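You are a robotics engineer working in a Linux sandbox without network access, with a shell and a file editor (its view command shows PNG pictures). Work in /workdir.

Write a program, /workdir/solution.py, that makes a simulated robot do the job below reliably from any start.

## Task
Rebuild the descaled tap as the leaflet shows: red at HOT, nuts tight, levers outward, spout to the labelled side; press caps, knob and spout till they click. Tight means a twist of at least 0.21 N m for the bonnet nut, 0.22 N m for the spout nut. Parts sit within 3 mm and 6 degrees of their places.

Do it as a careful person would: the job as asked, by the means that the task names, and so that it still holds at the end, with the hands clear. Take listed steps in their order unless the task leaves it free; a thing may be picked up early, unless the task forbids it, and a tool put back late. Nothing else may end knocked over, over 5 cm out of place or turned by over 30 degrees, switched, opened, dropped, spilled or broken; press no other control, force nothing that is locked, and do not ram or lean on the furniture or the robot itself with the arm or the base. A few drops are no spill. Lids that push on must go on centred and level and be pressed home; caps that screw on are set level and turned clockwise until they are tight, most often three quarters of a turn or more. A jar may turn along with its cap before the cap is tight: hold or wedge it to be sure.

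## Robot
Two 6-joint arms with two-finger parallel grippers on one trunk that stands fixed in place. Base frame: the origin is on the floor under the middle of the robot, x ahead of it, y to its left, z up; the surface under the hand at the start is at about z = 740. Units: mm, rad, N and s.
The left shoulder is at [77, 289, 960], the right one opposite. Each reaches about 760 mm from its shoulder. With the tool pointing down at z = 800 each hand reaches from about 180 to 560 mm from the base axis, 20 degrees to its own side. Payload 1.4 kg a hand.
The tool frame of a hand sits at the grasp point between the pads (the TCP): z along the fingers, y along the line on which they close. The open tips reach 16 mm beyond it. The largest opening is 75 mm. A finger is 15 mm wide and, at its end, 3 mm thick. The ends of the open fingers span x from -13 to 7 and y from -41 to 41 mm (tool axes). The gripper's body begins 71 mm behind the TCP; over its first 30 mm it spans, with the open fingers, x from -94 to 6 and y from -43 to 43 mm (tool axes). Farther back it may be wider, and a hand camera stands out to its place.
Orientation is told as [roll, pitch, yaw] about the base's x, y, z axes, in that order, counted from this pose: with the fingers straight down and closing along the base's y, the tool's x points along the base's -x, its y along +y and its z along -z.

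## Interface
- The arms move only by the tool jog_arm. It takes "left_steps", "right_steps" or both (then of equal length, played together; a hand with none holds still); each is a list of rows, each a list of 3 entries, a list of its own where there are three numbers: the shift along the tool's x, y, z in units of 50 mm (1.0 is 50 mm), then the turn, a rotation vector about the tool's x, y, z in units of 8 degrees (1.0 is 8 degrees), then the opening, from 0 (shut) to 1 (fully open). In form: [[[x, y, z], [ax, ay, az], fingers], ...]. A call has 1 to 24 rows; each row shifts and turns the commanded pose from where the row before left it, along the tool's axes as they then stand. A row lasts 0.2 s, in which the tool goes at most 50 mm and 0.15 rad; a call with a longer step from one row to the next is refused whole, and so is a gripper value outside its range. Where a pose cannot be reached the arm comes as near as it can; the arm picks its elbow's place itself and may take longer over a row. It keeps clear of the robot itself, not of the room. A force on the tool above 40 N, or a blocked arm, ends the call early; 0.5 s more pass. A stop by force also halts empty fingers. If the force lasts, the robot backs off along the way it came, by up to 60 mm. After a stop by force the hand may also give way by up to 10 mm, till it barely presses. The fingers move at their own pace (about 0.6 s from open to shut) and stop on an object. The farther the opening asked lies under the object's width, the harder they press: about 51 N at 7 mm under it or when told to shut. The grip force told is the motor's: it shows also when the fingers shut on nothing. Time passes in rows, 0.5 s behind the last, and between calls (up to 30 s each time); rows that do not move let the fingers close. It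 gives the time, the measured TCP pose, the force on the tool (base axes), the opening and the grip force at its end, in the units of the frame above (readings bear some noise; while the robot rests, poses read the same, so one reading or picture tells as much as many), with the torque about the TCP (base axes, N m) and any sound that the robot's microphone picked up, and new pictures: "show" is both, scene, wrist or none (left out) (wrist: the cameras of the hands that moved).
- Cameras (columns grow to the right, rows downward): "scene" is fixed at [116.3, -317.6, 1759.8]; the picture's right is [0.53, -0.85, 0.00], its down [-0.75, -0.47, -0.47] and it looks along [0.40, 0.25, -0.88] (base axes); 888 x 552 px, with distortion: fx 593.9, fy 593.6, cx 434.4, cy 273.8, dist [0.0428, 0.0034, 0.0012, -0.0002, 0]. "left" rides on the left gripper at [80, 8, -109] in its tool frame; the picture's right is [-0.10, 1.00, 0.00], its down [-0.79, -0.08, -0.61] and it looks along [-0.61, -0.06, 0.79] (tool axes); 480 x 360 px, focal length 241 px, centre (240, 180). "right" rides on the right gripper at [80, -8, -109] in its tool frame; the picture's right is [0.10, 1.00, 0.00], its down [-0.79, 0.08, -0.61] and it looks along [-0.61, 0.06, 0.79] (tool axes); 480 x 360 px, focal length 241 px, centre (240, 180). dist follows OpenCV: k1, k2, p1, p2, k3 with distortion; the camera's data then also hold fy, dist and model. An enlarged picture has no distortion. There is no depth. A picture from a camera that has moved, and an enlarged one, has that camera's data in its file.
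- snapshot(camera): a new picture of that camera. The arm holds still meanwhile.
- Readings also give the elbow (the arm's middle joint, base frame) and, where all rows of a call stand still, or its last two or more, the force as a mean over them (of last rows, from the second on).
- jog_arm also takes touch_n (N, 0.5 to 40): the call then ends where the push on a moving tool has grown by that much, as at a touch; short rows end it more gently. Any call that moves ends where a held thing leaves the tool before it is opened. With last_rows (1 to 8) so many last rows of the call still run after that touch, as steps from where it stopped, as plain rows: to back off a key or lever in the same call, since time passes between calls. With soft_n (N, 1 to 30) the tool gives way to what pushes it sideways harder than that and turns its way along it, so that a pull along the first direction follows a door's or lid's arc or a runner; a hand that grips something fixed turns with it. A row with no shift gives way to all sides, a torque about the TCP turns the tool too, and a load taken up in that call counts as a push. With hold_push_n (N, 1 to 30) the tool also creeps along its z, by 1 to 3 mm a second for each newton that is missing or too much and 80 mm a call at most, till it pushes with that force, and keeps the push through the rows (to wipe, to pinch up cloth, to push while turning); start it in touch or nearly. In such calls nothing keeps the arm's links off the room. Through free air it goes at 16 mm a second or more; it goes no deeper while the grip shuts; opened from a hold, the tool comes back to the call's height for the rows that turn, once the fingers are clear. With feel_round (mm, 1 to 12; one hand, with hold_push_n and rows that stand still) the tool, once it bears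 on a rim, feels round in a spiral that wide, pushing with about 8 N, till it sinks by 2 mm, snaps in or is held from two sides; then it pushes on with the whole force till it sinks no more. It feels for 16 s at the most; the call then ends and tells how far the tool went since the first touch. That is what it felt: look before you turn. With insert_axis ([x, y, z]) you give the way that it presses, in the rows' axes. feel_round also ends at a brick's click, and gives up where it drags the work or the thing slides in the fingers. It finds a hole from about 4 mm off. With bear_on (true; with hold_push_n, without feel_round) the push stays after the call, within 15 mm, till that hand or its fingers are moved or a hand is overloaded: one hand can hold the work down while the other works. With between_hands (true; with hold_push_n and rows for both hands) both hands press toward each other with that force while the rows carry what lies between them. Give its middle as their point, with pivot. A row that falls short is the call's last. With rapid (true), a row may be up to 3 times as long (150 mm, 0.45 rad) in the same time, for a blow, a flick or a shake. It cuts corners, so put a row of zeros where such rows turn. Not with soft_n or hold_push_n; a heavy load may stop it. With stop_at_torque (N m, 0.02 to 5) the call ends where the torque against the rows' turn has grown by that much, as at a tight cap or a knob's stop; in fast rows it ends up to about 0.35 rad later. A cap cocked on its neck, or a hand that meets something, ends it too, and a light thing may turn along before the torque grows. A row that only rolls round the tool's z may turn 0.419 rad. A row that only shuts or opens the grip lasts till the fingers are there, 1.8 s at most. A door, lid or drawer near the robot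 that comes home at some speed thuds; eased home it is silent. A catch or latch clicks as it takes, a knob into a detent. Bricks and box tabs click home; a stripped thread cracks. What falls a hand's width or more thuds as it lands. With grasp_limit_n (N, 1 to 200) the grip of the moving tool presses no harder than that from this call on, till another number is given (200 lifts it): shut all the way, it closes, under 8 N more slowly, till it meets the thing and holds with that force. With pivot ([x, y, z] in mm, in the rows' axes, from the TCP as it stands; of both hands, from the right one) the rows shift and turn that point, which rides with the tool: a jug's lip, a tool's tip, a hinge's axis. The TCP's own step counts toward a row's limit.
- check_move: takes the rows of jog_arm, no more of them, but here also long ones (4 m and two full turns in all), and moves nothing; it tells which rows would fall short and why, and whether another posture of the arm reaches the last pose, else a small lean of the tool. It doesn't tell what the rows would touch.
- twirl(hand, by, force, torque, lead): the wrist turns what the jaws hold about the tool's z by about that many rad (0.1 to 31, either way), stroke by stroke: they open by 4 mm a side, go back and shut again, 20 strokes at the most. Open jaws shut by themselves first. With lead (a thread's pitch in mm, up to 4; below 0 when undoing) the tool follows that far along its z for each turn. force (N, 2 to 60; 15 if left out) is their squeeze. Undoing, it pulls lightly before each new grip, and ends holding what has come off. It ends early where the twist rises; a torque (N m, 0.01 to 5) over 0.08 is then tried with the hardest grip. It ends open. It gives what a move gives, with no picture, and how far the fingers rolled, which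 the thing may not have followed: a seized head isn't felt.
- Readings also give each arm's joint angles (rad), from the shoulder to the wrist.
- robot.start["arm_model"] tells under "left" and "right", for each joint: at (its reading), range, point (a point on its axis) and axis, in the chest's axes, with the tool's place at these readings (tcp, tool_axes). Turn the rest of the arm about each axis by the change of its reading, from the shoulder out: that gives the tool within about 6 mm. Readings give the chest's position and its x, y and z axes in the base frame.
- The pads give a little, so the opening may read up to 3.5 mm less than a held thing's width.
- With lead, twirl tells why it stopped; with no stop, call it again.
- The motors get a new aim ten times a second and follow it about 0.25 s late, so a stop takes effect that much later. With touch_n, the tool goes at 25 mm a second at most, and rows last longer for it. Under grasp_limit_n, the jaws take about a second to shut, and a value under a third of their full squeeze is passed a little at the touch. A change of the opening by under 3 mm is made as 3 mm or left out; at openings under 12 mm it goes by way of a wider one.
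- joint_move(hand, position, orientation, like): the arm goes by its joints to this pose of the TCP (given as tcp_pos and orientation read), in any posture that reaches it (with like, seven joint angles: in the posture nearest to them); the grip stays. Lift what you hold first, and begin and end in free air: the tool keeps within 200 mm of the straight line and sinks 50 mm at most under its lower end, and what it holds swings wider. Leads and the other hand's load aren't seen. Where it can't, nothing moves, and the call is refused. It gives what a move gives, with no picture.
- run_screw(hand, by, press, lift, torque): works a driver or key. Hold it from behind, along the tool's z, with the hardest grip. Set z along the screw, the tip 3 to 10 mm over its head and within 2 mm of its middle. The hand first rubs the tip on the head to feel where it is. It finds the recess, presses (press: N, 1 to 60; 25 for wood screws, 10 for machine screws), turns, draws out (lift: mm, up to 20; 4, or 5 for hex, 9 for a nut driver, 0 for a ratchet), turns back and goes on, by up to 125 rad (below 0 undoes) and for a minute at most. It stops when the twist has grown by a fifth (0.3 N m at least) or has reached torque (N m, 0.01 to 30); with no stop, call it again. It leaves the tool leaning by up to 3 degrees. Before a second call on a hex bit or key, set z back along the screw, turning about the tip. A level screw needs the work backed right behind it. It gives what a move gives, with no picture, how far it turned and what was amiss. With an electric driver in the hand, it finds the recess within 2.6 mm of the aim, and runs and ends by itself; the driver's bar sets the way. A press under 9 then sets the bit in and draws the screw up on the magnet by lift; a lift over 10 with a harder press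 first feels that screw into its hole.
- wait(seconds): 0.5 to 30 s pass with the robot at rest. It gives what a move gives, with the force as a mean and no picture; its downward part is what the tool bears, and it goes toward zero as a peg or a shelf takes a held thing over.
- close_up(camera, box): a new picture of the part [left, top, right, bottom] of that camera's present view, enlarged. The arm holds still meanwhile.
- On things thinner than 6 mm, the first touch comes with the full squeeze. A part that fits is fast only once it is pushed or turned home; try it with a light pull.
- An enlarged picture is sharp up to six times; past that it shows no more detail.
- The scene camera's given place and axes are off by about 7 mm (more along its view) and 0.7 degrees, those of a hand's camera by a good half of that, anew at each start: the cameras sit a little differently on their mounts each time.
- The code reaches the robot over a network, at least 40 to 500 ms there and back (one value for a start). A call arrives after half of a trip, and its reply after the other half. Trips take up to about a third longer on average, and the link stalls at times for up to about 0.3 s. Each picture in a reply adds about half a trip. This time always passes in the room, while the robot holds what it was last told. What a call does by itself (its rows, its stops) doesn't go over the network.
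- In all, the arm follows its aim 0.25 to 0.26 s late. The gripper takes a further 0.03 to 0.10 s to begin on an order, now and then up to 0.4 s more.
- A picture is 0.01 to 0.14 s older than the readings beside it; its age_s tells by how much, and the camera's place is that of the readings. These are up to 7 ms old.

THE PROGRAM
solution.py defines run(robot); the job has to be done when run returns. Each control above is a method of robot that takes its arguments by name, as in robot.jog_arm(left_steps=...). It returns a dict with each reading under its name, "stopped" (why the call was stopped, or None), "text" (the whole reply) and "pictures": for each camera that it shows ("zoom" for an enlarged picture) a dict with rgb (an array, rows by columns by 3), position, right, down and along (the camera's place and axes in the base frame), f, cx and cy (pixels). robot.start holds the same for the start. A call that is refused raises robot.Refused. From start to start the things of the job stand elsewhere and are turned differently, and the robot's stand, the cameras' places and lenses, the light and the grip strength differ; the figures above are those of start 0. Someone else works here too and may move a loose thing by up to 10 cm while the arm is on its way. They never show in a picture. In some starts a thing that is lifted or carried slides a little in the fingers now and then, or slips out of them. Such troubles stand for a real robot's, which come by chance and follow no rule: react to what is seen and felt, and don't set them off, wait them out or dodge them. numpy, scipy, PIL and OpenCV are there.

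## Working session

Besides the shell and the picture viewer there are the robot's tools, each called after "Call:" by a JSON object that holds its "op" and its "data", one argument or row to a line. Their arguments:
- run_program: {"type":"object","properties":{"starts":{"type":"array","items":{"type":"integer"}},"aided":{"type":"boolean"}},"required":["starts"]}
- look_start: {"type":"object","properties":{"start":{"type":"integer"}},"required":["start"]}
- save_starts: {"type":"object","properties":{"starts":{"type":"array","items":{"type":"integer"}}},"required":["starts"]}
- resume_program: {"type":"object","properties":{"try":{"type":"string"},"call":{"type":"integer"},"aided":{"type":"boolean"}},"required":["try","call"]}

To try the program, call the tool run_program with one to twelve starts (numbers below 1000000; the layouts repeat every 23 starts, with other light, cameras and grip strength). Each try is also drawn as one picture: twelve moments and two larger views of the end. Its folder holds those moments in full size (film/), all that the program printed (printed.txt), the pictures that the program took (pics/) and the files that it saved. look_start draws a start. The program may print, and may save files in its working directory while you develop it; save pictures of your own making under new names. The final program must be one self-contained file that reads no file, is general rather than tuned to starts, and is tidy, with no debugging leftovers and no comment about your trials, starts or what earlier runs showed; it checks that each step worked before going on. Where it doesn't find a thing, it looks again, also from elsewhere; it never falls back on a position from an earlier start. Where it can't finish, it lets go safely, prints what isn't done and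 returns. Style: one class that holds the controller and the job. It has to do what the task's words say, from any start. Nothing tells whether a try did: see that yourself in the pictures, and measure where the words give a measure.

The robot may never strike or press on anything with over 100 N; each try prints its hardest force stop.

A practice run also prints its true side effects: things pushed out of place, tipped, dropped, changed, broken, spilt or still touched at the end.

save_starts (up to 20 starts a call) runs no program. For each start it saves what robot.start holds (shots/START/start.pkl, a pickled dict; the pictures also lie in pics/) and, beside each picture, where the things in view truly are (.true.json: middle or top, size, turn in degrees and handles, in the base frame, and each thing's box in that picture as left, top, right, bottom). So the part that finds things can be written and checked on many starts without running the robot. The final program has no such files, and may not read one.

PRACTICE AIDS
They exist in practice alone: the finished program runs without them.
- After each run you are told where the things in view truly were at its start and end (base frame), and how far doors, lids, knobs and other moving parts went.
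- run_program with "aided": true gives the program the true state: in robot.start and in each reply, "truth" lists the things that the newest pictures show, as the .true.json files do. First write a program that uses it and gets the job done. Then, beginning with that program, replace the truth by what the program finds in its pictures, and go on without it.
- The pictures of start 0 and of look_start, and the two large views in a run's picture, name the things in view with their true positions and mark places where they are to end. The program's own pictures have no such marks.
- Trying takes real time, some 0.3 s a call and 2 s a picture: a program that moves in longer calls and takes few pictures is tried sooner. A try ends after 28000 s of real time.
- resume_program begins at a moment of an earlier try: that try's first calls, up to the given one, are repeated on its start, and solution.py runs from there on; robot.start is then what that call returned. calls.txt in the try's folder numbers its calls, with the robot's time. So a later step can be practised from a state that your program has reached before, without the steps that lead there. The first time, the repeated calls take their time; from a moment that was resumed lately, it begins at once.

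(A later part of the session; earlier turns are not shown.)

View /workdir/m1.png

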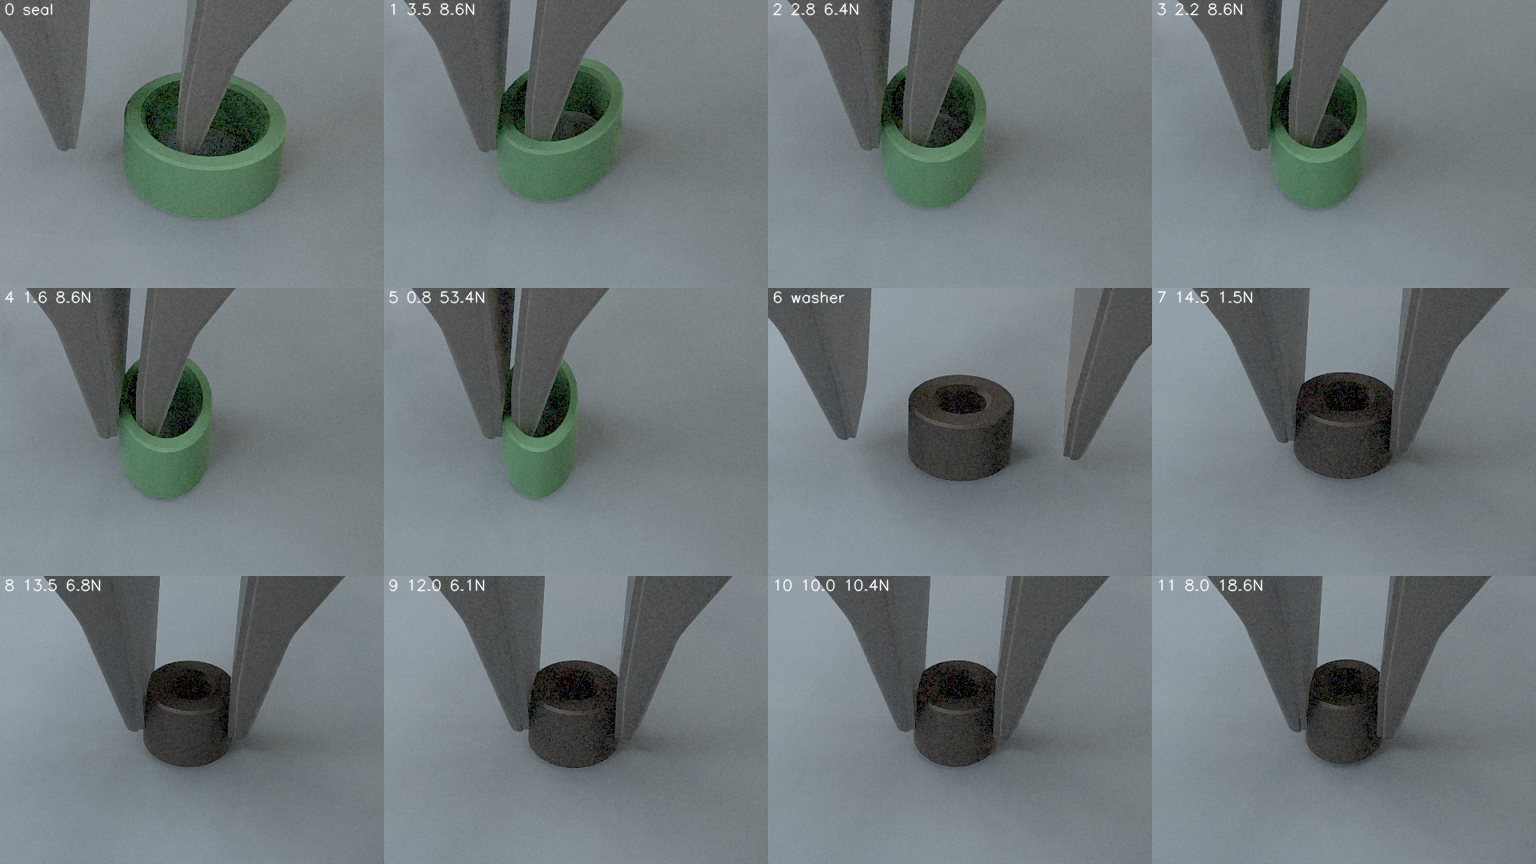

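```bash
cd /workdir && wc -l src/*.py exp/*.py && cat src/a_head.py src/b_solids.py
```

```text
   93 src/a_head.py
  313 src/b_solids.py
   24 src/b_tap.py
   38 src/b_uparts.py
   39 src/b_vkinds.py
   42 src/c_const.py
  217 src/m_motion.py
   90 src/n_see.py
  165 src/p_plan.py
  171 src/p_survey.py
  180 src/q_handle.py
   26 src/r_job.py
   25 exp/e1.py
   21 exp/e2.py
   22 exp/e3.py
   25 exp/e4.py
   14 exp/e5.py
   24 exp/lib.py
   19 exp/m.py
 1548 total
"""Rebuilds the basin tap, part by part, in the order of its leaflet.

Lengths are in mm, angles in rad.  Poses are 4 x 4 matrices.  A small motion is six numbers: a shift, then a rotation
vector about a given point.
"""
from types import SimpleNamespace as Record

import cv2
import numpy as np
from scipy.optimize import least_squares
from scipy.spatial import cKDTree
from scipy.spatial.transform import Rotation

DEG = np.pi / 180
AHEAD, LEFT, UP = np.eye(3)
FINGERS_DOWN = np.diag([-1.0, 1.0, -1.0])
JOINTS = [0, 1, 3, 4, 5, 6]
FINGERTIP = np.array([7.0, 0.0, 16.0])
CAMERA_BODY, CAMERA_RADIUS = np.array([87.0, 0.0, -118.0]), 30.0


# ---------------------------------------------------------------------------------------------------------------- poses

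def turn(vector):
    return cv2.Rodrigues(np.array(vector, float))[0]


def frame(position=(0, 0, 0), rotation=np.eye(3)):
    pose = np.eye(4)
    pose[:3, :3], pose[:3, 3] = rotation, position
    return pose


def inverse(pose):
    return frame(-pose[:3, :3].T @ pose[:3, 3], pose[:3, :3].T)


def apply(pose, points):
    return np.asarray(points, float) @ pose[:3, :3].T + pose[:3, 3]


def shifted(pose, by):
    return frame(pose[:3, 3] + by, pose[:3, :3])


def shifts(*ranges):
    """All shifts on a grid, as poses.  Each range is an array of vectors."""
    vectors = np.zeros((1, 3))
    for steps in ranges:
        vectors = (vectors[:, None] + steps).reshape(-1, 3)
    poses = np.tile(np.eye(4), (len(vectors), 1, 1))
    poses[:, :3, 3] = vectors
    return poses


def both_ways(direction, reach, step):
    return np.outer(np.arange(-int(reach / step), int(reach / step) + 1) * step, direction)


def motion(step, pivot):
    rotation = turn(step[3:])
    return frame(pivot + step[:3] - rotation @ pivot, rotation)


def difference(start, end):
    return np.r_[end[:3, 3] - start[:3, 3], Rotation.from_matrix(end[:3, :3] @ start[:3, :3].T).as_rotvec()]


def leaning(tilt, yaw):
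    """The tool's orientation with the fingers leaning by tilt from straight down toward the heading yaw."""
    return turn([0, 0, yaw]) @ turn([0, -tilt, 0]) @ FINGERS_DOWN


def spin(angle, point=np.zeros(3)):
    """A turn about the vertical through a point."""
    return motion(np.array([0, 0, 0, 0, 0, angle]), point)


def bearing(vector):
    return float(np.arctan2(vector[1], vector[0]))


def wrap(angle, period=2 * np.pi):
    return (angle + period / 2) % period - period / 2


def unit(vectors):
    return vectors / np.maximum(np.linalg.norm(vectors, axis=-1, keepdims=True), 1e-9)


def norm(vector):
    return float(np.linalg.norm(vector))


# --------------------------------------------------------------------------------------------------------------- solids
# A solid tells which of its edges may show from an eye point (as points and tangents), and which points lie inside it.

def segment(start, end, spacing=2.0):
    start, end = np.array(start, float), np.array(end, float)
    count = int(np.clip(norm(end - start) / spacing, 2, 30))
    points = start + (np.arange(count)[:, None] + 0.5) / count * (end - start)
    return np.hstack([points, np.tile(unit(end - start), (count, 1))])


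def circle(radius, z):
    count = int(np.clip(3 * radius, 20, 56))
    angles = (np.arange(count) + 0.5) * 2 * np.pi / count
    c, s = np.cos(angles), np.sin(angles)
    return np.column_stack([radius * c, radius * s, np.full(count, z), -s, c, np.zeros(count)])


def thinned(points):
    return points[np.unique(np.round(points / 4), axis=0, return_index=True)[1]]


def lathe(profile, pose=np.eye(4), sides=0, rims=None, bends=()):
    """A body of revolution.  The (r, z) profile runs up the outside; with sides, its widest part is a prism.  Of its
    corners, the rims always show as edges and the bends only as outline."""
    profile = np.array(profile, float)
    widest, low, high = profile[:, 0].max(), profile[:, 1].min(), profile[:, 1].max()
    section = np.zeros((int(10 * (high - low)) + 5, int(10 * widest) + 5), np.uint8)
    cv2.fillPoly(section, [np.round(10 * (profile - [0, low]) + [0, 2]).astype(np.int32)], 1)
    section = cv2.erode(section, np.ones((3, 3), np.uint8)) > 0
    angles = (np.arange(sides + 1) + 0.5) * 2 * np.pi / max(sides, 1)
    corners = np.column_stack([np.cos(angles), np.sin(angles)]) * widest / np.cos(np.pi / max(sides, 3))
    fixed = [np.zeros((0, 6))]
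    for r, z in profile if rims is None else profile[rims]:
        if sides and r == widest:
            fixed += [segment([*a, z], [*b, z]) for a, b in zip(corners, corners[1:])]
        elif r > 0:
            fixed.append(circle(r, z))
    walls = [(a, b) for a, b in zip(profile, profile[1:]) if b[1] - a[1] > 2]

    def edges(eye):
        found = list(fixed)
        for i in bends:
            ring = circle(*profile[i])
            ray = eye - ring[:, :3]
            outward = (ray[:, :2] * ring[:, :2]).sum(1) / profile[i, 0]
            below, above = (dz * outward - dr * ray[:, 2] for dr, dz in np.diff(profile[i - 1:i + 2], axis=0))
            found.append(ring[below * above < 0])
        for (r0, z0), (r1, z1) in walls:
            if sides and r0 == r1 == widest:
                found += [segment([*a, z0], [*a, z1]) for a in corners[1:]]
                continue
            cosine = (r0 + (r1 - r0) / (z1 - z0) * (eye[2] - z0)) / max(np.hypot(*eye[:2]), 1e-6)
            for sign in (1, -1) if abs(cosine) < 0.95 else ():
                angle = np.arctan2(eye[1], eye[0]) + sign * np.arccos(cosine)
                way = np.array([np.cos(angle), np.sin(angle)])
                found.append(segment([*(r0 * way), z0], [*(r1 * way), z1], 1.5))
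        return np.vstack(found)

    def inside(p):
        r = np.hypot(p[..., 0], p[..., 1])
        if sides:
            flat = r * np.cos(wrap(np.arctan2(p[..., 1], p[..., 0]), 2 * np.pi / sides))
            r = np.maximum(flat, np.minimum(r, widest - 1))
        return section[np.clip(10 * (p[..., 2] - low) + 2.5, 0, len(section) - 1).astype(int),
                       np.minimum(10 * r + 0.5, section.shape[1] - 1).astype(int)]

    reach = 1.16 * widest
    levels = np.vstack([np.linspace(a, b, int(norm(b - a) / 6) + 2) for a, b in zip(profile, profile[1:])])
    skin = np.vstack([circle(r * (reach / widest if sides else 1), z)[::2, :3] for r, z in levels])
    return Record(pose=pose, edges=edges, inside=inside, skin=thinned(skin), low=np.array([-reach, -reach, low]),
                  high=np.array([reach, reach, high]))


def rod(start, end, radius):
    """A cylinder of which only the flanks show."""
    way = np.array(end, float) - start
    rotation = Rotation.align_vectors([way], [UP])[0].as_matrix()
    return lathe([(0, 0), (radius, 0), (radius, norm(way)), (0, norm(way))], frame(start, rotation), rims=[])


def block(low, high, lines=()):
    """A box that hides what is behind it, and shows the given lines."""
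    low, high = np.array(low, float), np.array(high, float)
    fixed = np.vstack([np.zeros((0, 6))] + [segment(a, b, 4) for a, b in lines])
    x, y = np.meshgrid(*(np.linspace(a, b, int((b - a) / 9) + 2) for a, b in zip(low[:2], high[:2])))
    skin = np.column_stack([x.ravel(), y.ravel(), np.full(x.size, high[2])])
    return Record(pose=np.eye(4), edges=lambda eye: fixed, skin=skin, low=low, high=high,
                  inside=lambda p: ((p > low + 0.1) & (p < high - 0.1)).all(-1))


def board(x, y, z, rounding):
    """A board with rounded edges that lies on the table."""
    half, middle = np.array([x, y, z / 2]) - rounding, np.array([0, 0, z / 2])
    solids = []
    for along, first, second in np.eye(3), np.eye(3)[[1, 2, 0]], np.eye(3)[[2, 0, 1]]:
        solids.append(block(middle - half - rounding * along, middle + half + rounding * along))
        for corner in first + second, first - second, second - first, -first - second:
            solids.append(rod(middle + half * (corner - along), middle + half * (corner + along), rounding))
    return solids


def skin(body):
    return np.vstack([apply(body.pose @ solid.pose, solid.skin) for solid in body.solids])


def finger_thickness(z):
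    return np.interp(z, [-62, -15, 14], [27, 8, 2.3])


def fingers(width):
    """The gripper at an opening, in the tool's frame."""
    def inside(p):
        x, y, z = p[..., 0], np.abs(p[..., 1]) - width / 2, p[..., 2]
        return (x < 8) & (x > 0.925 * (z - 14) - 7.5) & (z < 15.5) & (y > 0.2) & (y < finger_thickness(z) + 1.5)

    return [Record(pose=np.eye(4), inside=inside, low=np.array([-80, low, -64]), high=np.array([8, low + 30, 16]))
            for low in (width / 2, -width / 2 - 30)] + [block([-94, -70, -100], [14, 70, -64])]


def gripper_gap(points, narrow, wide):
    """How near points in the tool's frame come to the hand, while its opening goes from narrow to wide."""
    def outside(*excess):
        excess = np.array(excess)
        return (np.linalg.norm(np.maximum(excess, 0), axis=0) + np.minimum(excess.max(0), 0)).min(initial=200)

    x, y, z = points[:, 0], np.abs(points[:, 1]), points[:, 2]
    return min(outside(np.maximum(x - 7, 0.73 * (0.925 * (z - 16) - 6 - x)), np.maximum(z - 16, -71 - z),
                       np.maximum(narrow / 2 - y, y - wide / 2 - finger_thickness(z))),
               outside(np.maximum(x - 8, -94 - x), y - max(48, wide / 2 + 30), np.maximum(z + 64, -105 - z)),
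               outside(np.hypot(x + 44, y) - 52, np.maximum(z + 100, -280 - z)),
               outside(np.maximum(x - 80, -x), y - 20, np.abs(z + 122) - 18),
               outside(np.linalg.norm(points - CAMERA_BODY, axis=1) - CAMERA_RADIUS))


def fingertips(width):
    """The outline of the fingertips as the hand's camera sees it, in the tool's frame."""
    edges = []
    for side in (1, -1):
        for start, end, spacing in (((6, 0, 14.2), (-5, 0, 14.2), 1), ((-7, 0, 13.1), (-26.4, 0, -7.8), 2),
                                    ((7, 2.5, 13.2), (7, 7.8, -13.8), 2), ((7, 0.3, 14.2), (7, 2, 14.2), 0.2)):
            edges.append(segment(*((np.array(p) + [0, width / 2, 0]) * [1, side, 1] for p in (start, end)), spacing))
    return np.vstack(edges)


def hidden(points, eye, bodies):
    """Which points the bodies hide from the eye."""
    result = np.zeros(len(points), bool)
    for body in bodies:
        for solid in body.solids:
            local = inverse(body.pose @ solid.pose)
            start = apply(local, points)
            ray = apply(local, eye) - start
            ray[np.abs(ray) < 1e-9] = 1e-9
            a, b = (solid.low - start) / ray, (solid.high - start) / ray
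            near, far = np.maximum(np.minimum(a, b).max(1), 0), np.minimum(np.maximum(a, b).min(1), 1)
            hit = np.flatnonzero((near < far) & ~result)
            if len(hit):
                steps = near[hit, None] + (far - near)[hit, None] * np.linspace(0.02, 0.98, 32)
                result[hit] = solid.inside(start[hit, None] + ray[hit, None] * steps[..., None]).any(1)
    return result


# ------------------------------------------------------------------------------------------------------------- pictures

def project(view, points):
    local = (points - view.pose[:3, 3]) @ view.pose[:3, :3]
    return local[..., :2] / np.maximum(local[..., 2:], 1) * view.f + view.centre


def in_picture(view, pixels, margin=3):
    return ((pixels > margin) & (pixels < np.array(view.image.shape[1::-1]) - 1 - margin)).all(-1)


def pixels_per_mm(view, point):
    return view.f / max((point - view.pose[:3, 3]) @ view.pose[:3, 2], 1)


def normals(view, edges):
    along = project(view, edges[:, :3] + 0.1 * edges[:, 3:]) - project(view, edges[:, :3])
    return unit(along[:, ::-1] * [1, -1])


def move_edges(pose, edges):
    return np.hstack([apply(pose, edges[:, :3]), edges[:, 3:] @ pose[:3, :3].T])


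def outline(view, bodies, others=(), margin=3):
    """The edges of the bodies that show in a view, when the other bodies stand there too."""
    eye, edges = view.pose[:3, 3], []
    for body in bodies:
        for solid in body.solids:
            pose = body.pose @ solid.pose
            edges.append(move_edges(pose, solid.edges(apply(inverse(pose), eye))))
    edges = np.vstack(edges)
    edges = edges[in_picture(view, project(view, edges[:, :3]), margin)]
    return edges[~hidden(edges[:, :3], eye, [*bodies, *others])]


def edge_maps(view, blur):
    """How much each pixel looks like an edge, for eight directions of its normal."""
    blur = max(1.0, round(2 * blur) / 2)
    if blur not in view.maps:
        gx, gy = (cv2.Sobel(view.image, cv2.CV_32F, *way) / 8 for way in ((1, 0), (0, 1)))
        across = [np.linalg.norm(gx * np.cos(a) + gy * np.sin(a), axis=2) for a in np.arange(8, dtype='f') * np.pi / 8]
        maps = [np.maximum(across[i] - 1.5 * across[(i + 4) % 8] - view.noise, 0) for i in range(8)]
        view.maps[blur] = np.stack([cv2.GaussianBlur(m / (m + 3), (0, 0), blur) for m in maps]) * np.hypot(1, blur / 1.5)
        view.maps[blur][:, [0, -1]] = view.maps[blur][:, :, [0, -1]] = 0
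    return view.maps[blur]


def rate(view, edges, motions, blur):
    """How well the edges match the picture after each of the motions."""
    maps = edge_maps(view, blur)
    normal = normals(view, edges)
    direction = np.round(np.arctan2(normal[:, 1], normal[:, 0]) / np.pi * 8).astype(int) % 8
    moved = edges[:, :3] @ motions[:, :3, :3].transpose(0, 2, 1) + motions[:, None, :3, 3]
    pixels = np.clip(project(view, moved) + 0.5, 0, [maps.shape[2] - 1, maps.shape[1] - 1]).astype(int)
    return maps[direction, pixels[..., 1], pixels[..., 0]].mean(1)


def colour_at(view, points):
    """The logarithm of the colour that most of these points have in a view."""
    pixels = project(view, points)
    pixels = np.round(pixels[in_picture(view, pixels)]).astype(int)
    return np.log(np.median(view.rgb[pixels[:, 1], pixels[:, 0]], axis=0) + 3) if len(pixels) else np.zeros(3)


def warmth(view, points):
    red, _, blue = colour_at(view, points)
    return red - blue


def tint(view, body, others):
    """The colour of a body against that of the table round it."""
    points, eye = skin(body), view.pose[:3, 3]
    around = apply(body.pose, circle(np.abs(body.solids[0].high[:2]).max() + 7, 0)[:, :3])
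    return colour_at(view, points[~hidden(points, eye, [body, *others])]) - colour_at(view, around)


def nearest_edges(view, pixels, normal, reach):
    """Looks along each normal for a strong edge close by.  Returns the offsets and strengths."""
    offsets = np.arange(-reach - 1, reach + 1.01, 0.5)
    profile = 0
    for aside in (-1.5, 0, 1.5):
        at = (pixels[:, None] + normal[:, None] * offsets[:, None] + aside * normal[:, None, ::-1] * [1, -1]).astype('f')
        profile = profile + cv2.remap(view.image, at[..., 0], at[..., 1], cv2.INTER_CUBIC, borderMode=cv2.BORDER_REPLICATE)
    slope = np.linalg.norm(profile[:, 2:] - profile[:, :-2], axis=2) / 3
    before, middle, after, offsets = slope[:, :-2], slope[:, 1:-1], slope[:, 2:], offsets[2:-2]
    merit = (middle >= before) & (middle > after) & (middle > 0.6 + 1.7 * view.noise)
    merit = merit * np.sqrt(middle) * np.exp(-0.5 * (offsets / (0.6 * reach)) ** 2)
    best = np.arange(len(pixels)), merit.argmax(1)
    a, b, c = before[best], middle[best], after[best]
    return offsets[best[1]] + 0.25 * (a - c) / np.minimum(a - 2 * b + c, -1e-6), b * (merit[best] > 0)


def align(sights, pivot, spread, reaches, start=np.eye(4)):
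    """Finds the rigid motion that lays edges onto their pictures.  sights are (view, edges); spread is how far each of
    the six numbers of the motion may be expected to go.  Returns the motion, its information and the matched share."""
    prior, moved, share = np.diag(1 / np.square(spread)), start, 0.0
    information = prior
    sights = [(view, edges) for view, edges in sights if len(edges)]
    for reach in reaches if sights else ():
        matches = []
        for view, edges in sights:
            now = move_edges(moved, edges)
            pixels, normal = project(view, now[:, :3]), normals(view, now)
            offset, strength = nearest_edges(view, pixels, normal, reach * view.grain)
            matches.append((view, edges[:, :3], normal, pixels + normal * offset[:, None], strength / (strength + 3)))
        for _ in range(4):
            step = difference(frame(pivot), moved @ frame(pivot))
            information, pull, hits = prior.copy(), -prior @ step, []
            for view, points, normal, seen, trust in matches:
                points = apply(moved, points)
                pixels, depth = project(view, points), (points - view.pose[:3, 3]) @ view.pose[:3, 2]
                error = ((seen - pixels) * normal).sum(1) / view.grain
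                slope = np.column_stack([normal * view.f, -((pixels - view.centre) * normal).sum(1)])
                slope = slope @ view.pose[:3, :3].T / (depth[:, None] * view.grain)
                jacobian = np.hstack([slope, np.cross(points - apply(moved, pivot), slope)])
                weight = trust / (1 + (3.5 * error / reach) ** 2) / (0.5 * reach) ** 2
                information += jacobian.T @ (jacobian * weight[:, None])
                pull += jacobian.T @ (weight * error)
                hits.append((np.abs(error) < 0.8) & (trust > 0))
            moved = motion(np.linalg.solve(information, pull), apply(moved, pivot)) @ moved
            share = float(np.concatenate(hits).mean())
    return moved, information, share


def search(views, body, grid, turns, blur, others=()):
    """Tries a body at each of the turns and shifts.  Returns the best score and the pose that has it."""
    best = -1.0, body.pose
    for angle in turns:
        trial = Record(pose=spin(angle, body.pose[:3, 3]) @ body.pose, solids=body.solids)
        sights = [(view, outline(view, [trial], others, -60)[::2]) for view in views]
        total = sum(rate(view, edges, grid, blur) * len(edges) for view, edges in sights if len(edges))
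        score = np.max(total) / max(sum(len(edges) for _, edges in sights), 1)
        if score > best[0]:
            best = score, grid[np.argmax(total)] @ trial.pose
    return best


def refine(views, body, pivot, spread, others=()):
    """Fits a body's pose to the views.  Returns the share of its edges that then show where they should."""
    for reaches in (4, 3), (2.5, 2, 1.5):
        sights = [(view, outline(view, [body], others)) for view in views]
        moved, _, share = align(sights, apply(body.pose, pivot), spread, reaches)
        body.pose = moved @ body.pose
    return share


def level_grid(reach, step):
    return shifts(both_ways(AHEAD, reach, step), both_ways(LEFT, reach, step))
```

```bash
cd /workdir && cat src/b_tap.py src/b_uparts.py src/b_vkinds.py src/c_const.py
```

```text
# --------------------------------------------------------------------------------------------------------------- models
# The tap's frame stands on the table under the middle post, with -x toward the labels.

SIDE_POST = 76.0
GUIDE = 33.0


def tap_solids():
    solids = board(58, 130, 30.3, 2.5) + [block([-42, -95, 30], [42, 95, 49.5])]
    for side in (1, -1):
        corners = [(-58.1, side * y, z) for y, z in ((56, 9.7), (96, 9.7), (96, 23.7), (56, 23.7), (56, 9.7))]
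        solids += [block([0, 0, 0], [1, 1, 1], zip(corners, corners[1:])),
                   lathe([(0, 49), (4.2, 49), (4.2, 50), (0, 50)], frame([-32, side * 61, 0]), rims=[2]),
                   lathe([(0, 50), (12.8, 50), (12.8, 79.6), (12.6, 80), (9.9, 80), (8.7, 78.9), (8.7, 58), (0, 58)],
                         frame([0, side * SIDE_POST, 0]), rims=[3, 5])]
    return solids + [
        lathe([(0, 50), (12.8, 50), (12.8, 66), (8.8, 66), (8.8, 79.3), (8.3, 80), (6, 80), (5.05, 79), (5.05, 58), (0, 58)],
              rims=[2, 4, 7]),
        lathe([(0, 50), (6.75, 50), (6.75, 68), (4, 68), (3.15, 67.2), (3.15, 50)], frame([GUIDE, 0, 0]), rims=[2, 4])]


def rack_solids():
    return board(22, 110, 38, 1)


STUB, RISER, BOW, DROP = 24, 85.5, 48, 20.5


def spout_solids():
    angles = np.linspace(0, np.pi, 11)
    bow = np.column_stack([BOW * (1 - np.cos(angles)), 0 * angles, STUB + RISER + BOW * np.sin(angles)])
    riser = lathe([(0, 0), (3.7, 0), (4.7, 1), (4.7, STUB), (12.45, STUB), (12.45, STUB + 5), (9.4, STUB + 9),
                   (9.4, STUB + RISER), (0, STUB + RISER)], rims=[1, 2, 4, 5, 6])
    outlet = lathe([(0, -DROP), (10.6, -DROP), (10.6, 11.6 - DROP), (9.4, 11.6 - DROP), (9.4, 0), (0, 0)], frame(bow[-1]),
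                   rims=[1, 2])
    return [riser, outlet] + [rod(a, b, 9.4) for a, b in zip(bow, bow[1:])]


SHAPES = {
    'ring': [lathe([(14.3, 0), (24, 0), (24.45, 0.45), (24.45, 6.9), (23.5, 8), (14.3, 8), (13.55, 7.1), (13.55, 0.8)],
                   rims=[2, 3, 4, 5, 6, 7])],
    'washer': [lathe([(3.5, 0), (7.8, 0), (8.25, 0.45), (8.25, 9.55), (7.8, 10), (4.3, 10), (3.5, 9.2)], rims=[2, 3, 6],
                     bends=[4])],
    'seal': [lathe([(9.9, 0), (12, 0), (12.45, 0.45), (12.45, 9.55), (12, 10), (9.9, 10), (9.2, 9.3), (9.2, 0.7)],
                   rims=[2, 3, 6, 7], bends=[4])],
    'cartridge': [lathe([(0, 0), (6.5, 0), (7.5, 1), (7.5, 14), (11.45, 14), (11.45, 18), (7.5, 18), (7.5, 33), (6.5, 34),
                         (3.9, 34), (3.9, 53), (2.9, 54), (0, 54)], rims=[2, 4, 5, 6, 7, 9, 10, 11], bends=[8])],
    'bonnet nut': [lathe([(13.2, 0), (16, 0), (16, 14), (7.83, 14), (7.83, 10), (13.2, 10)], sides=6, rims=[1, 2, 3])],
    'spout nut': [lathe([(13.2, 0), (17.9, 0), (17.9, 28), (13.2, 40), (6.8, 40), (5.55, 38.5), (5.55, 30), (13.2, 22)],
                        rims=[1, 3, 4, 5])],
    'bell': [lathe([(21, 0), (23.45, 0), (23.45, 25), (22.3, 30), (19, 36.5), (13.5, 42), (7.95, 42), (7.95, 39), (21, 27)],
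                   rims=[1, 5, 6], bends=[2, 3, 4])],
    'lever': [lathe([(4.2, 0), (12, 0), (12.5, 0.5), (12.5, 12.5), (12, 13), (5.1, 13), (4.2, 12.1)], rims=[2, 3, 5, 6]),
              lathe([(0, 12), (3.8, 12), (6.2, 56), (5.4, 62), (2.3, 65.3), (0, 65.3)],
                    frame([0, 0, 7], turn([0, np.pi / 2, 0])), rims=[4], bends=[2, 3])],
    'cap': [lathe([(0, 0), (8.95, 0), (8.95, 7.2), (8.05, 10.25), (4.5, 11.6), (0, 12)], rims=[1, 2, 3], bends=[4])],
    'rod': [lathe([(0, 0), (2, 0), (2.95, 1), (2.95, 89), (2, 90), (0, 90)], rims=[2, 3, 4])],
    'knob': [lathe([(0, 0), (7.2, 0), (7.2, 7), (7.2, 13), (6.5, 15.4), (4.5, 17.2), (0, 17.8)], rims=[1, 2], bends=[3, 4, 5])],
    'spout': spout_solids(),
}


# For each kind of part: where the fingertips take it, its width there, and how hard they squeeze (N).  Then, as heights
# of its bottom over the table: the gates, where it meets something on its way down, and its seat.  Parts that are not
# round have a period, and the headings from which the hand can take them.
def kind(hold, width, squeeze, gates, seat, period=0, headings=(), aside=0.0, spread=16.0, entry=7.0):
    return Record(hold=np.array(hold, float), width=width, squeeze=squeeze, gates=gates, seat=seat, period=period * DEG,
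                  headings=np.array(headings) * DEG, aside=aside, opening=min(75.0, width + spread), entry=entry)


KINDS = {
    'ring': kind((0, 0, 1.2), 48.9, 40, (80,), 50),
    'seal': kind((0, 0, 5), 5.5, 20, (80,), 66, aside=9.5, spread=10, entry=4),
    'washer': kind((0, 0, 4.5), 16.5, 20, (80,), 56, entry=4),
    'cartridge': kind((0, 0, 21), 15, 40, (80,), 66),
    'bonnet nut': kind((0, 0, 2), 32, 40, (120, 90), 74, 60, range(30, 360, 60)),
    'spout nut': kind((0, 0, 10), 35.8, 40, (80, 76), 59),
    'bell': kind((0, 0, 8), 46.9, 40, (120, 88, 61), 58),
    'lever': kind((0, 0, 2), 25, 40, (120,), 100, 360, (-135, -125, -55, -45, 45, 55, 125, 135)),
    'cap': kind((0, 0, 1.5), 17.9, 20, (120,), 113),
    'rod': kind((0, 0, 70), 5.9, 30, (68,), 50),
    'knob': kind((0, 0, 3), 14.4, 30, (140,), 130),
    'spout': kind((2 * BOW, 0, STUB + RISER - DROP + 3), 21, 50, (100,), 100 - STUB, 360, range(90, 271, 10)),
}

# Rubber parts are held by closing the fingers so far under their width, which leaves them round.
SOFT = {'washer': 3.0}

# The colours of parts against the table's, as logarithms of ratios; how high the parts in the rack stand.
TINTS = {('seal', None): (-0.4, 0.07, -0.44), ('washer', None): (-0.72, -0.88, -1.0), ('knob', None): (-0.1, -0.3, -0.8),
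         ('bonnet nut', None): (-0.13, -0.22, -0.95), ('cap', 'red'): (0.5, -0.6, -0.8), ('cap', 'blue'): (-0.5, -0.3, 0.1)}
RACKED = {'cartridge': 24, 'rod': 0, 'spout': 38 - STUB}

# The leaflet's steps: each part, its colour, and its post (1 on the HOT side, -1 on the COLD side, 0 in the middle).
STEPS = [('ring', None, 1), ('ring', None, 0), ('ring', None, -1),
         ('seal', None, 0), ('washer', None, 1), ('washer', None, -1),
         ('cartridge', 'red', 1), ('cartridge', 'blue', -1),
         ('bonnet nut', None, 1), ('bonnet nut', None, -1), ('spout nut', None, 0),
         ('bell', None, 1), ('bell', None, -1), ('lever', None, -1), ('lever', None, 1),
         ('cap', 'red', 1), ('cap', 'blue', -1), ('rod', None, 0), ('knob', None, 0), ('spout', None, 0)]

# The joints: how far each trails its aim (moving up, moving down), and how it answers a short kick.
LAG = np.array([[6, 30, 12, 22, 18, 15], [-6, -37, -25, -22, -18, -15]]) / 1000
KICK = np.array([15, 45, 0, 30, 26, 19]) / 1000
PULSE_YIELD = np.array([0.45, 0.6, 1, 0.44, 0.33, 0.37])
LONGEST_PULSE = np.array([5, 8, 1, 14, 14, 20]) / 1000
SCATTER = np.array([1.5, 2.0, 0, 0.8, 0.6, 0.6]) / 1000
SHOULDER, ELBOW = 1, 2
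STIFFNESS = np.array([80, 80, 80, 10, 10, 10]) * 1000.0
STRAIGHTEST_ELBOW = 0.5

# How far an arm's joint zeros, base and camera may be off, and what a calibrated arm still misses.
CALIBRATION_SPREAD = np.r_[[0.03] * 6, 14, 14, 2.5, 0.004, 0.004, 0.015, 0.3, 0.3, 0.3, [0.005] * 3]
MODEL_ERROR = np.array([0.8, 0.8, 0.8, 0.004, 0.004, 0.004])

TABLE = 740.0
OVERHEAD = 235.0
TILTS = np.array([8, 14, 20, 26, 32, 38, 44, 50, 56]) * DEG
HOVER = 4.0
TRAVEL_GAP = 20.0
STROKE = 60 * DEG
RELAY_COST = 12.0


class Setback(Exception):
    """A step did not work as planned."""


class TapBuilder:
    def __init__(self, robot):
        self.robot, self.heard = robot, ''
        self.scene_camera = self.camera_pose(robot.start['pictures']['scene'])
        self.arms = self.left, self.right = self.make_arm('left'), self.make_arm('right')
        self.tap, self.rack, self.hot_side = None, None, 0
        self.parts = [Record(name=name, colour=colour, kind=KINDS[name], solids=SHAPES[name], state='lost', pose=None,
                             seat=None, grip=None) for name, colour, _ in STEPS]

    @staticmethod
    def camera_pose(picture):
        axes = np.array([picture['right'], picture['down'], picture['along']]).T
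        return frame(picture['position'], Rotation.from_matrix(axes).as_matrix())
```

```bash
cd /workdir && cat src/m_motion.py
```

```text
    # ------------------------------------------------------------------------------------------------------ kinematics

    def make_arm(self, name):
        start = self.robot.start
        model = start['arm_model'][name]
        chest = frame(start['chest position'], np.array(start['chest axes']).T)
        tool = Rotation.from_matrix(np.array(model['tool_axes']).T).as_matrix()
        arm = Record(name=name, side=1 if name == 'left' else -1, at=np.array(model['at'])[JOINTS],
                     limits=np.array(model['range'])[JOINTS], points=apply(chest, np.array(model['point'])[JOINTS]),
                     axes=unit(np.array(model['axis'])[JOINTS] @ chest[:3, :3].T), home=chest @ frame(model['tcp'], tool),
                     base=np.eye(4), zero=np.zeros(6), lag=LAG.copy(), kick=np.zeros((2, 6)),
                     opening=75.0, sightings=[], fit=np.zeros(18), held=None, in_step=False, post=None,
                     fingers_seen=False)
        arm.q, arm.aim = arm.at.copy(), arm.at.copy()
        self.read(arm, start)
        arm.mount = inverse(arm.reading) @ self.camera_pose(start['pictures'][name])
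        arm.given_mount = arm.mount.copy()
        return arm

    @staticmethod
    def forward(arm, q):
        """The tool's pose and Jacobian at the joint angles q."""
        rotation, shift, points, axes = np.eye(3), np.zeros(3), [], []
        for point, axis, angle in zip(arm.points, arm.axes, q - arm.at):
            points.append(rotation @ point + shift)
            axes.append(rotation @ axis)
            rotation = rotation @ turn(axis * angle)
            shift = points[-1] - rotation @ point
        pose, axes = frame(shift, rotation) @ arm.home, np.array(axes)
        return pose, np.vstack([np.cross(axes, pose[:3, 3] - points).T, axes.T])

    def solve(self, arm, pose, q=None):
        """The joint readings at which the tool truly stands at pose, or None if that is out of reach."""
        goal, weight = inverse(arm.base) @ pose, np.array([1, 1, 1, 200, 200, 200])
        if q is None:
            q = np.array([bearing(goal[:3, 3] - arm.points[0]), 0.8, 1.2, 0.9, 1.57, 0.0])
        q = q + arm.zero
        low, high = arm.limits[:, 0] + 0.06, arm.limits[:, 1] - 0.06
        low[2] = STRAIGHTEST_ELBOW
        for _ in range(25):
            now, jacobian = self.forward(arm, q)
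            error = difference(now, goal) * weight
            if norm(error) < 0.02:
                return q - arm.zero
            step = np.linalg.lstsq(jacobian * weight[:, None], error, rcond=None)[0]
            q = np.clip(q + step / max(1, 2.5 * np.abs(step).max()), low, high)
        return None

    def tool(self, arm, q=None):
        """Where the tool truly is, now or at the joint readings q."""
        return arm.base @ self.forward(arm, arm.zero + (arm.q if q is None else q))[0]

    def jacobian(self, arm, point, q=None):
        """How a point that rides with the tool moves, and how the tool turns, with each joint."""
        pose, jacobian = self.forward(arm, arm.zero + (arm.q if q is None else q))
        jacobian = np.kron(np.eye(2), arm.base[:3, :3]) @ jacobian
        jacobian[:3] += np.cross(jacobian[3:].T, point - (arm.base @ pose)[:3, 3]).T
        return jacobian

    # ---------------------------------------------------------------------------------------------------------- motion

    def read(self, arm, reply):
        rotation = Rotation.from_euler('xyz', reply[arm.name + '_orientation']).as_matrix() @ FINGERS_DOWN
        arm.reading = frame(reply[arm.name + '_tcp_pos'], rotation)
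        arm.width, arm.grip = reply[arm.name + '_width'], reply[arm.name + '_grasp_force']
        arm.force, arm.torque = (np.array(reply[arm.name + key]) for key in ('_contact_force', '_wrist_torque'))
        q = np.array(reply[arm.name + '_joint angles'])[JOINTS]
        pose, jacobian = self.forward(arm, q)
        weight = np.array([3, 3, 3, 1000, 1000, 1000])
        arm.q = q + np.linalg.lstsq(np.vstack([jacobian * weight[:, None], 1400 * np.eye(6)]),
                                    np.r_[difference(pose, arm.reading) * weight, np.zeros(6)], rcond=None)[0]

    def call(self, control, **arguments):
        reply = getattr(self.robot, control)(**arguments)
        if 'left_tcp_pos' in reply:
            for arm in self.arms:
                self.read(arm, reply)
        self.heard += reply.get('text', '')
        return reply

    def synchronise(self, arm):
        """Gives the arm an absolute command, so that the aim of its motors is known again."""
        pose = self.forward(arm, arm.q)[0]
        orientation = Rotation.from_matrix(pose[:3, :3] @ FINGERS_DOWN).as_euler('xyz')
        arm.aim = arm.q.copy()
        self.call('joint_move', hand=arm.name, position=pose[:3, 3].tolist(), orientation=orientation.tolist())
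        arm.in_step = True

    def send(self, arm, aims, **options):
        """Plays joint aims as rows.  Returns why the robot stopped, or None."""
        if not arm.in_step:
            self.synchronise(arm)
        rows, row_aims, aim, pose = [], [], arm.aim, self.forward(arm, arm.aim)[0]
        for goal in aims:
            step = difference(pose, self.forward(arm, goal)[0])
            pieces = int(max(norm(step[:3]) / 48, norm(step[3:]) / 0.14)) + 1
            for piece in range(1, pieces + 1):
                row_aims.append(aim + (goal - aim) * piece / pieces)
                after = self.forward(arm, row_aims[-1])[0]
                step = difference(np.eye(4), inverse(pose) @ after)
                rows.append([(step[:3] / 50).tolist(), (step[3:] / (8 * DEG)).tolist(), arm.opening / 75])
                pose = after
            aim = goal
        calls = -(-len(rows) // 24)
        for batch in np.array_split(np.arange(len(rows)), calls):
            reply = self.call('jog_arm', **{arm.name + '_steps': [rows[i] for i in batch]}, **options)
            arm.aim = row_aims[batch[-1]]
            if reply['stopped'] or 'out of reach' in reply['text']:
                arm.aim, arm.in_step = arm.q.copy(), False
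                return reply['stopped'] or 'it fell short'
        return None

    @staticmethod
    def led(arm, q, travel):
        """The aim that brings the joints to q against their friction when they move the way of travel."""
        middle, half = arm.lag.mean(0), (arm.lag[0] - arm.lag[1]) / 2
        return q + middle + half * np.clip(travel / 0.001, -1, 1)

    def follow(self, arm, path, **options):
        """Moves along a path of joint readings, and learns from its end how far each joint trails its aim."""
        path = np.array(path)
        travel = np.diff(np.vstack([arm.q, path]), axis=0)
        aims = [self.led(arm, q, way) for q, way in zip(path, travel)]
        before = arm.q
        stopped = self.send(arm, aims + aims[-1:], **options)
        if not stopped:
            for j in np.flatnonzero((np.abs(travel[-1]) > 0.002) & ((arm.q - before) * np.sign(travel[-1]) > 0.03)):
                way = int(travel[-1, j] < 0)
                arm.lag[way, j] += 0.5 * np.clip(arm.aim[j] - arm.q[j] - arm.lag[way, j], -0.015, 0.015)
        return stopped

    def line(self, arm, start, end, stride, q):
        """Joint readings along a straight line between two poses of the tool."""
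        step = difference(start, end)
        count = int(max(norm(step[:3]), 250 * norm(step[3:])) / stride) + 1
        path = []
        for i in range(1, count + 1):
            found = self.solve(arm, motion(step * i / count, start[:3, 3]) @ start, path[-1] if path else q)
            if found is not None:
                path.append(found)
            elif i == count:
                raise Setback('a pose is out of reach')
        return path

    def lines(self, arm, poses, stride):
        path = [arm.q]
        for start, end in zip([self.tool(arm), *poses], poses):
            path += self.line(arm, start, end, stride, path[-1])
        return path[1:]

    def move(self, arm, pose, stride=20, **options):
        return self.follow(arm, self.lines(arm, [pose], stride), **options)

    def loaded(self, arm, q, force, point):
        """The aim at which the tool, held up at q, pushes straight down at a point with that force."""
        bend = self.jacobian(arm, point, q)[:3].T @ (-force * UP) / STIFFNESS
        return self.led(arm, q, bend) + bend

    def set_fingers(self, arm, opening, **options):
        arm.opening = opening
        self.send(arm, [arm.aim] * 3, **options)

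    def pulse(self, arm, step):
        """Moves the joints by a few mrad each with one short kick, as they would stick and jump under a steady aim."""
        step = step / max(1.0, (np.abs(step) / LONGEST_PULSE).max())
        sign, size, way = np.sign(step), np.abs(step), ((step < 0).astype(int), np.arange(6))
        before, rest = arm.q, arm.q + arm.lag.mean(0)
        kick = sign * (KICK + arm.kick[way] + size / PULSE_YIELD)
        self.expect(self.send(arm, [rest, rest, rest + kick, rest + step, rest + step]))
        gone = sign * (arm.q - before)
        OUT.setdefault('pulses', []).append((arm.name, before, step, kick, arm.q - before))  # DEV
        change = np.where(gone < 0.0005, np.maximum(size, 0.0012), 0.5 * (size - gone)) / PULSE_YIELD
        arm.kick[way] = np.clip(arm.kick[way] + np.abs(sign) * np.clip(change, -0.008, 0.005), -0.6 * KICK, 0.6 * KICK)
        crept = (arm.q - before) * (sign == 0)
        arm.lag -= np.clip(crept, -0.004, 0.004) * (np.abs(crept) > 0.003)

    def settle(self, arm, pose, point, tolerance, tries):
        """Brings a point of the tool to within tolerance of where it is with the tool at pose."""
        scale = np.r_[tolerance, [3 * DEG] * 3]
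        for _ in range(tries):
            now = self.tool(arm) @ frame(point)
            error = difference(now, pose @ frame(point)) / scale
            step = self.best_step(self.jacobian(arm, now[:3, 3]) / scale[:, None], error)
            if np.abs(error).max() < 1 or not step.any():
                return
            self.pulse(arm, step)

    @staticmethod
    def best_step(jacobian, error):
        """The joint step that is likely to leave the least error, given that every joint that moves also scatters.
        The elbow is left out: it jumps too far."""
        best, least = np.zeros(6), np.inf
        reach = np.linalg.norm(jacobian, axis=0)
        for choice in range(1, 64):
            used = np.array([choice >> j & 1 for j in range(6)], bool)
            step = np.zeros(6)
            step[used] = np.linalg.lstsq(np.vstack([jacobian[:, used], np.diag(0.2 * reach[used])]),
                                         np.r_[error, np.zeros(used.sum())], rcond=None)[0]
            cost = norm(error - jacobian @ step) ** 2 + norm(reach * np.hypot(0.25 * step, SCATTER * used)) ** 2
            if cost < least and not used[ELBOW] and np.abs(step[used]).min() > 0.0006:
                best, least = step, cost
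        return best

    def dip(self, arm, depth):
        """Lowers the tool with the shoulder alone, so that the other joints keep still, and gently, so that it stops on
        whatever it meets.  Returns how far it sank."""
        before, rest = self.tool(arm), arm.q + arm.lag.mean(0)
        goal = arm.q[SHOULDER] + depth / -self.jacobian(arm, before[:3, 3])[2, SHOULDER]
        lead, aim = 0.9 * LAG[0, SHOULDER], rest.copy()
        while lead < 1.7 * LAG[0, SHOULDER] and goal - arm.q[SHOULDER] > 0.002:
            start, aim = aim, rest.copy()
            aim[SHOULDER] = goal + lead
            self.expect(self.send(arm, [*np.linspace(start, aim, int(norm(aim - start) / 0.008) + 2)[1:], aim]))
            print('      dip lead %.0f left %.1f' % (lead * 1000, (goal - arm.q[SHOULDER]) * 1000), arm.force)  # DEV
            lead += np.clip(goal - arm.q[SHOULDER], 0.004, 0.012)
        return before[2, 3] - self.tool(arm)[2, 3]
```

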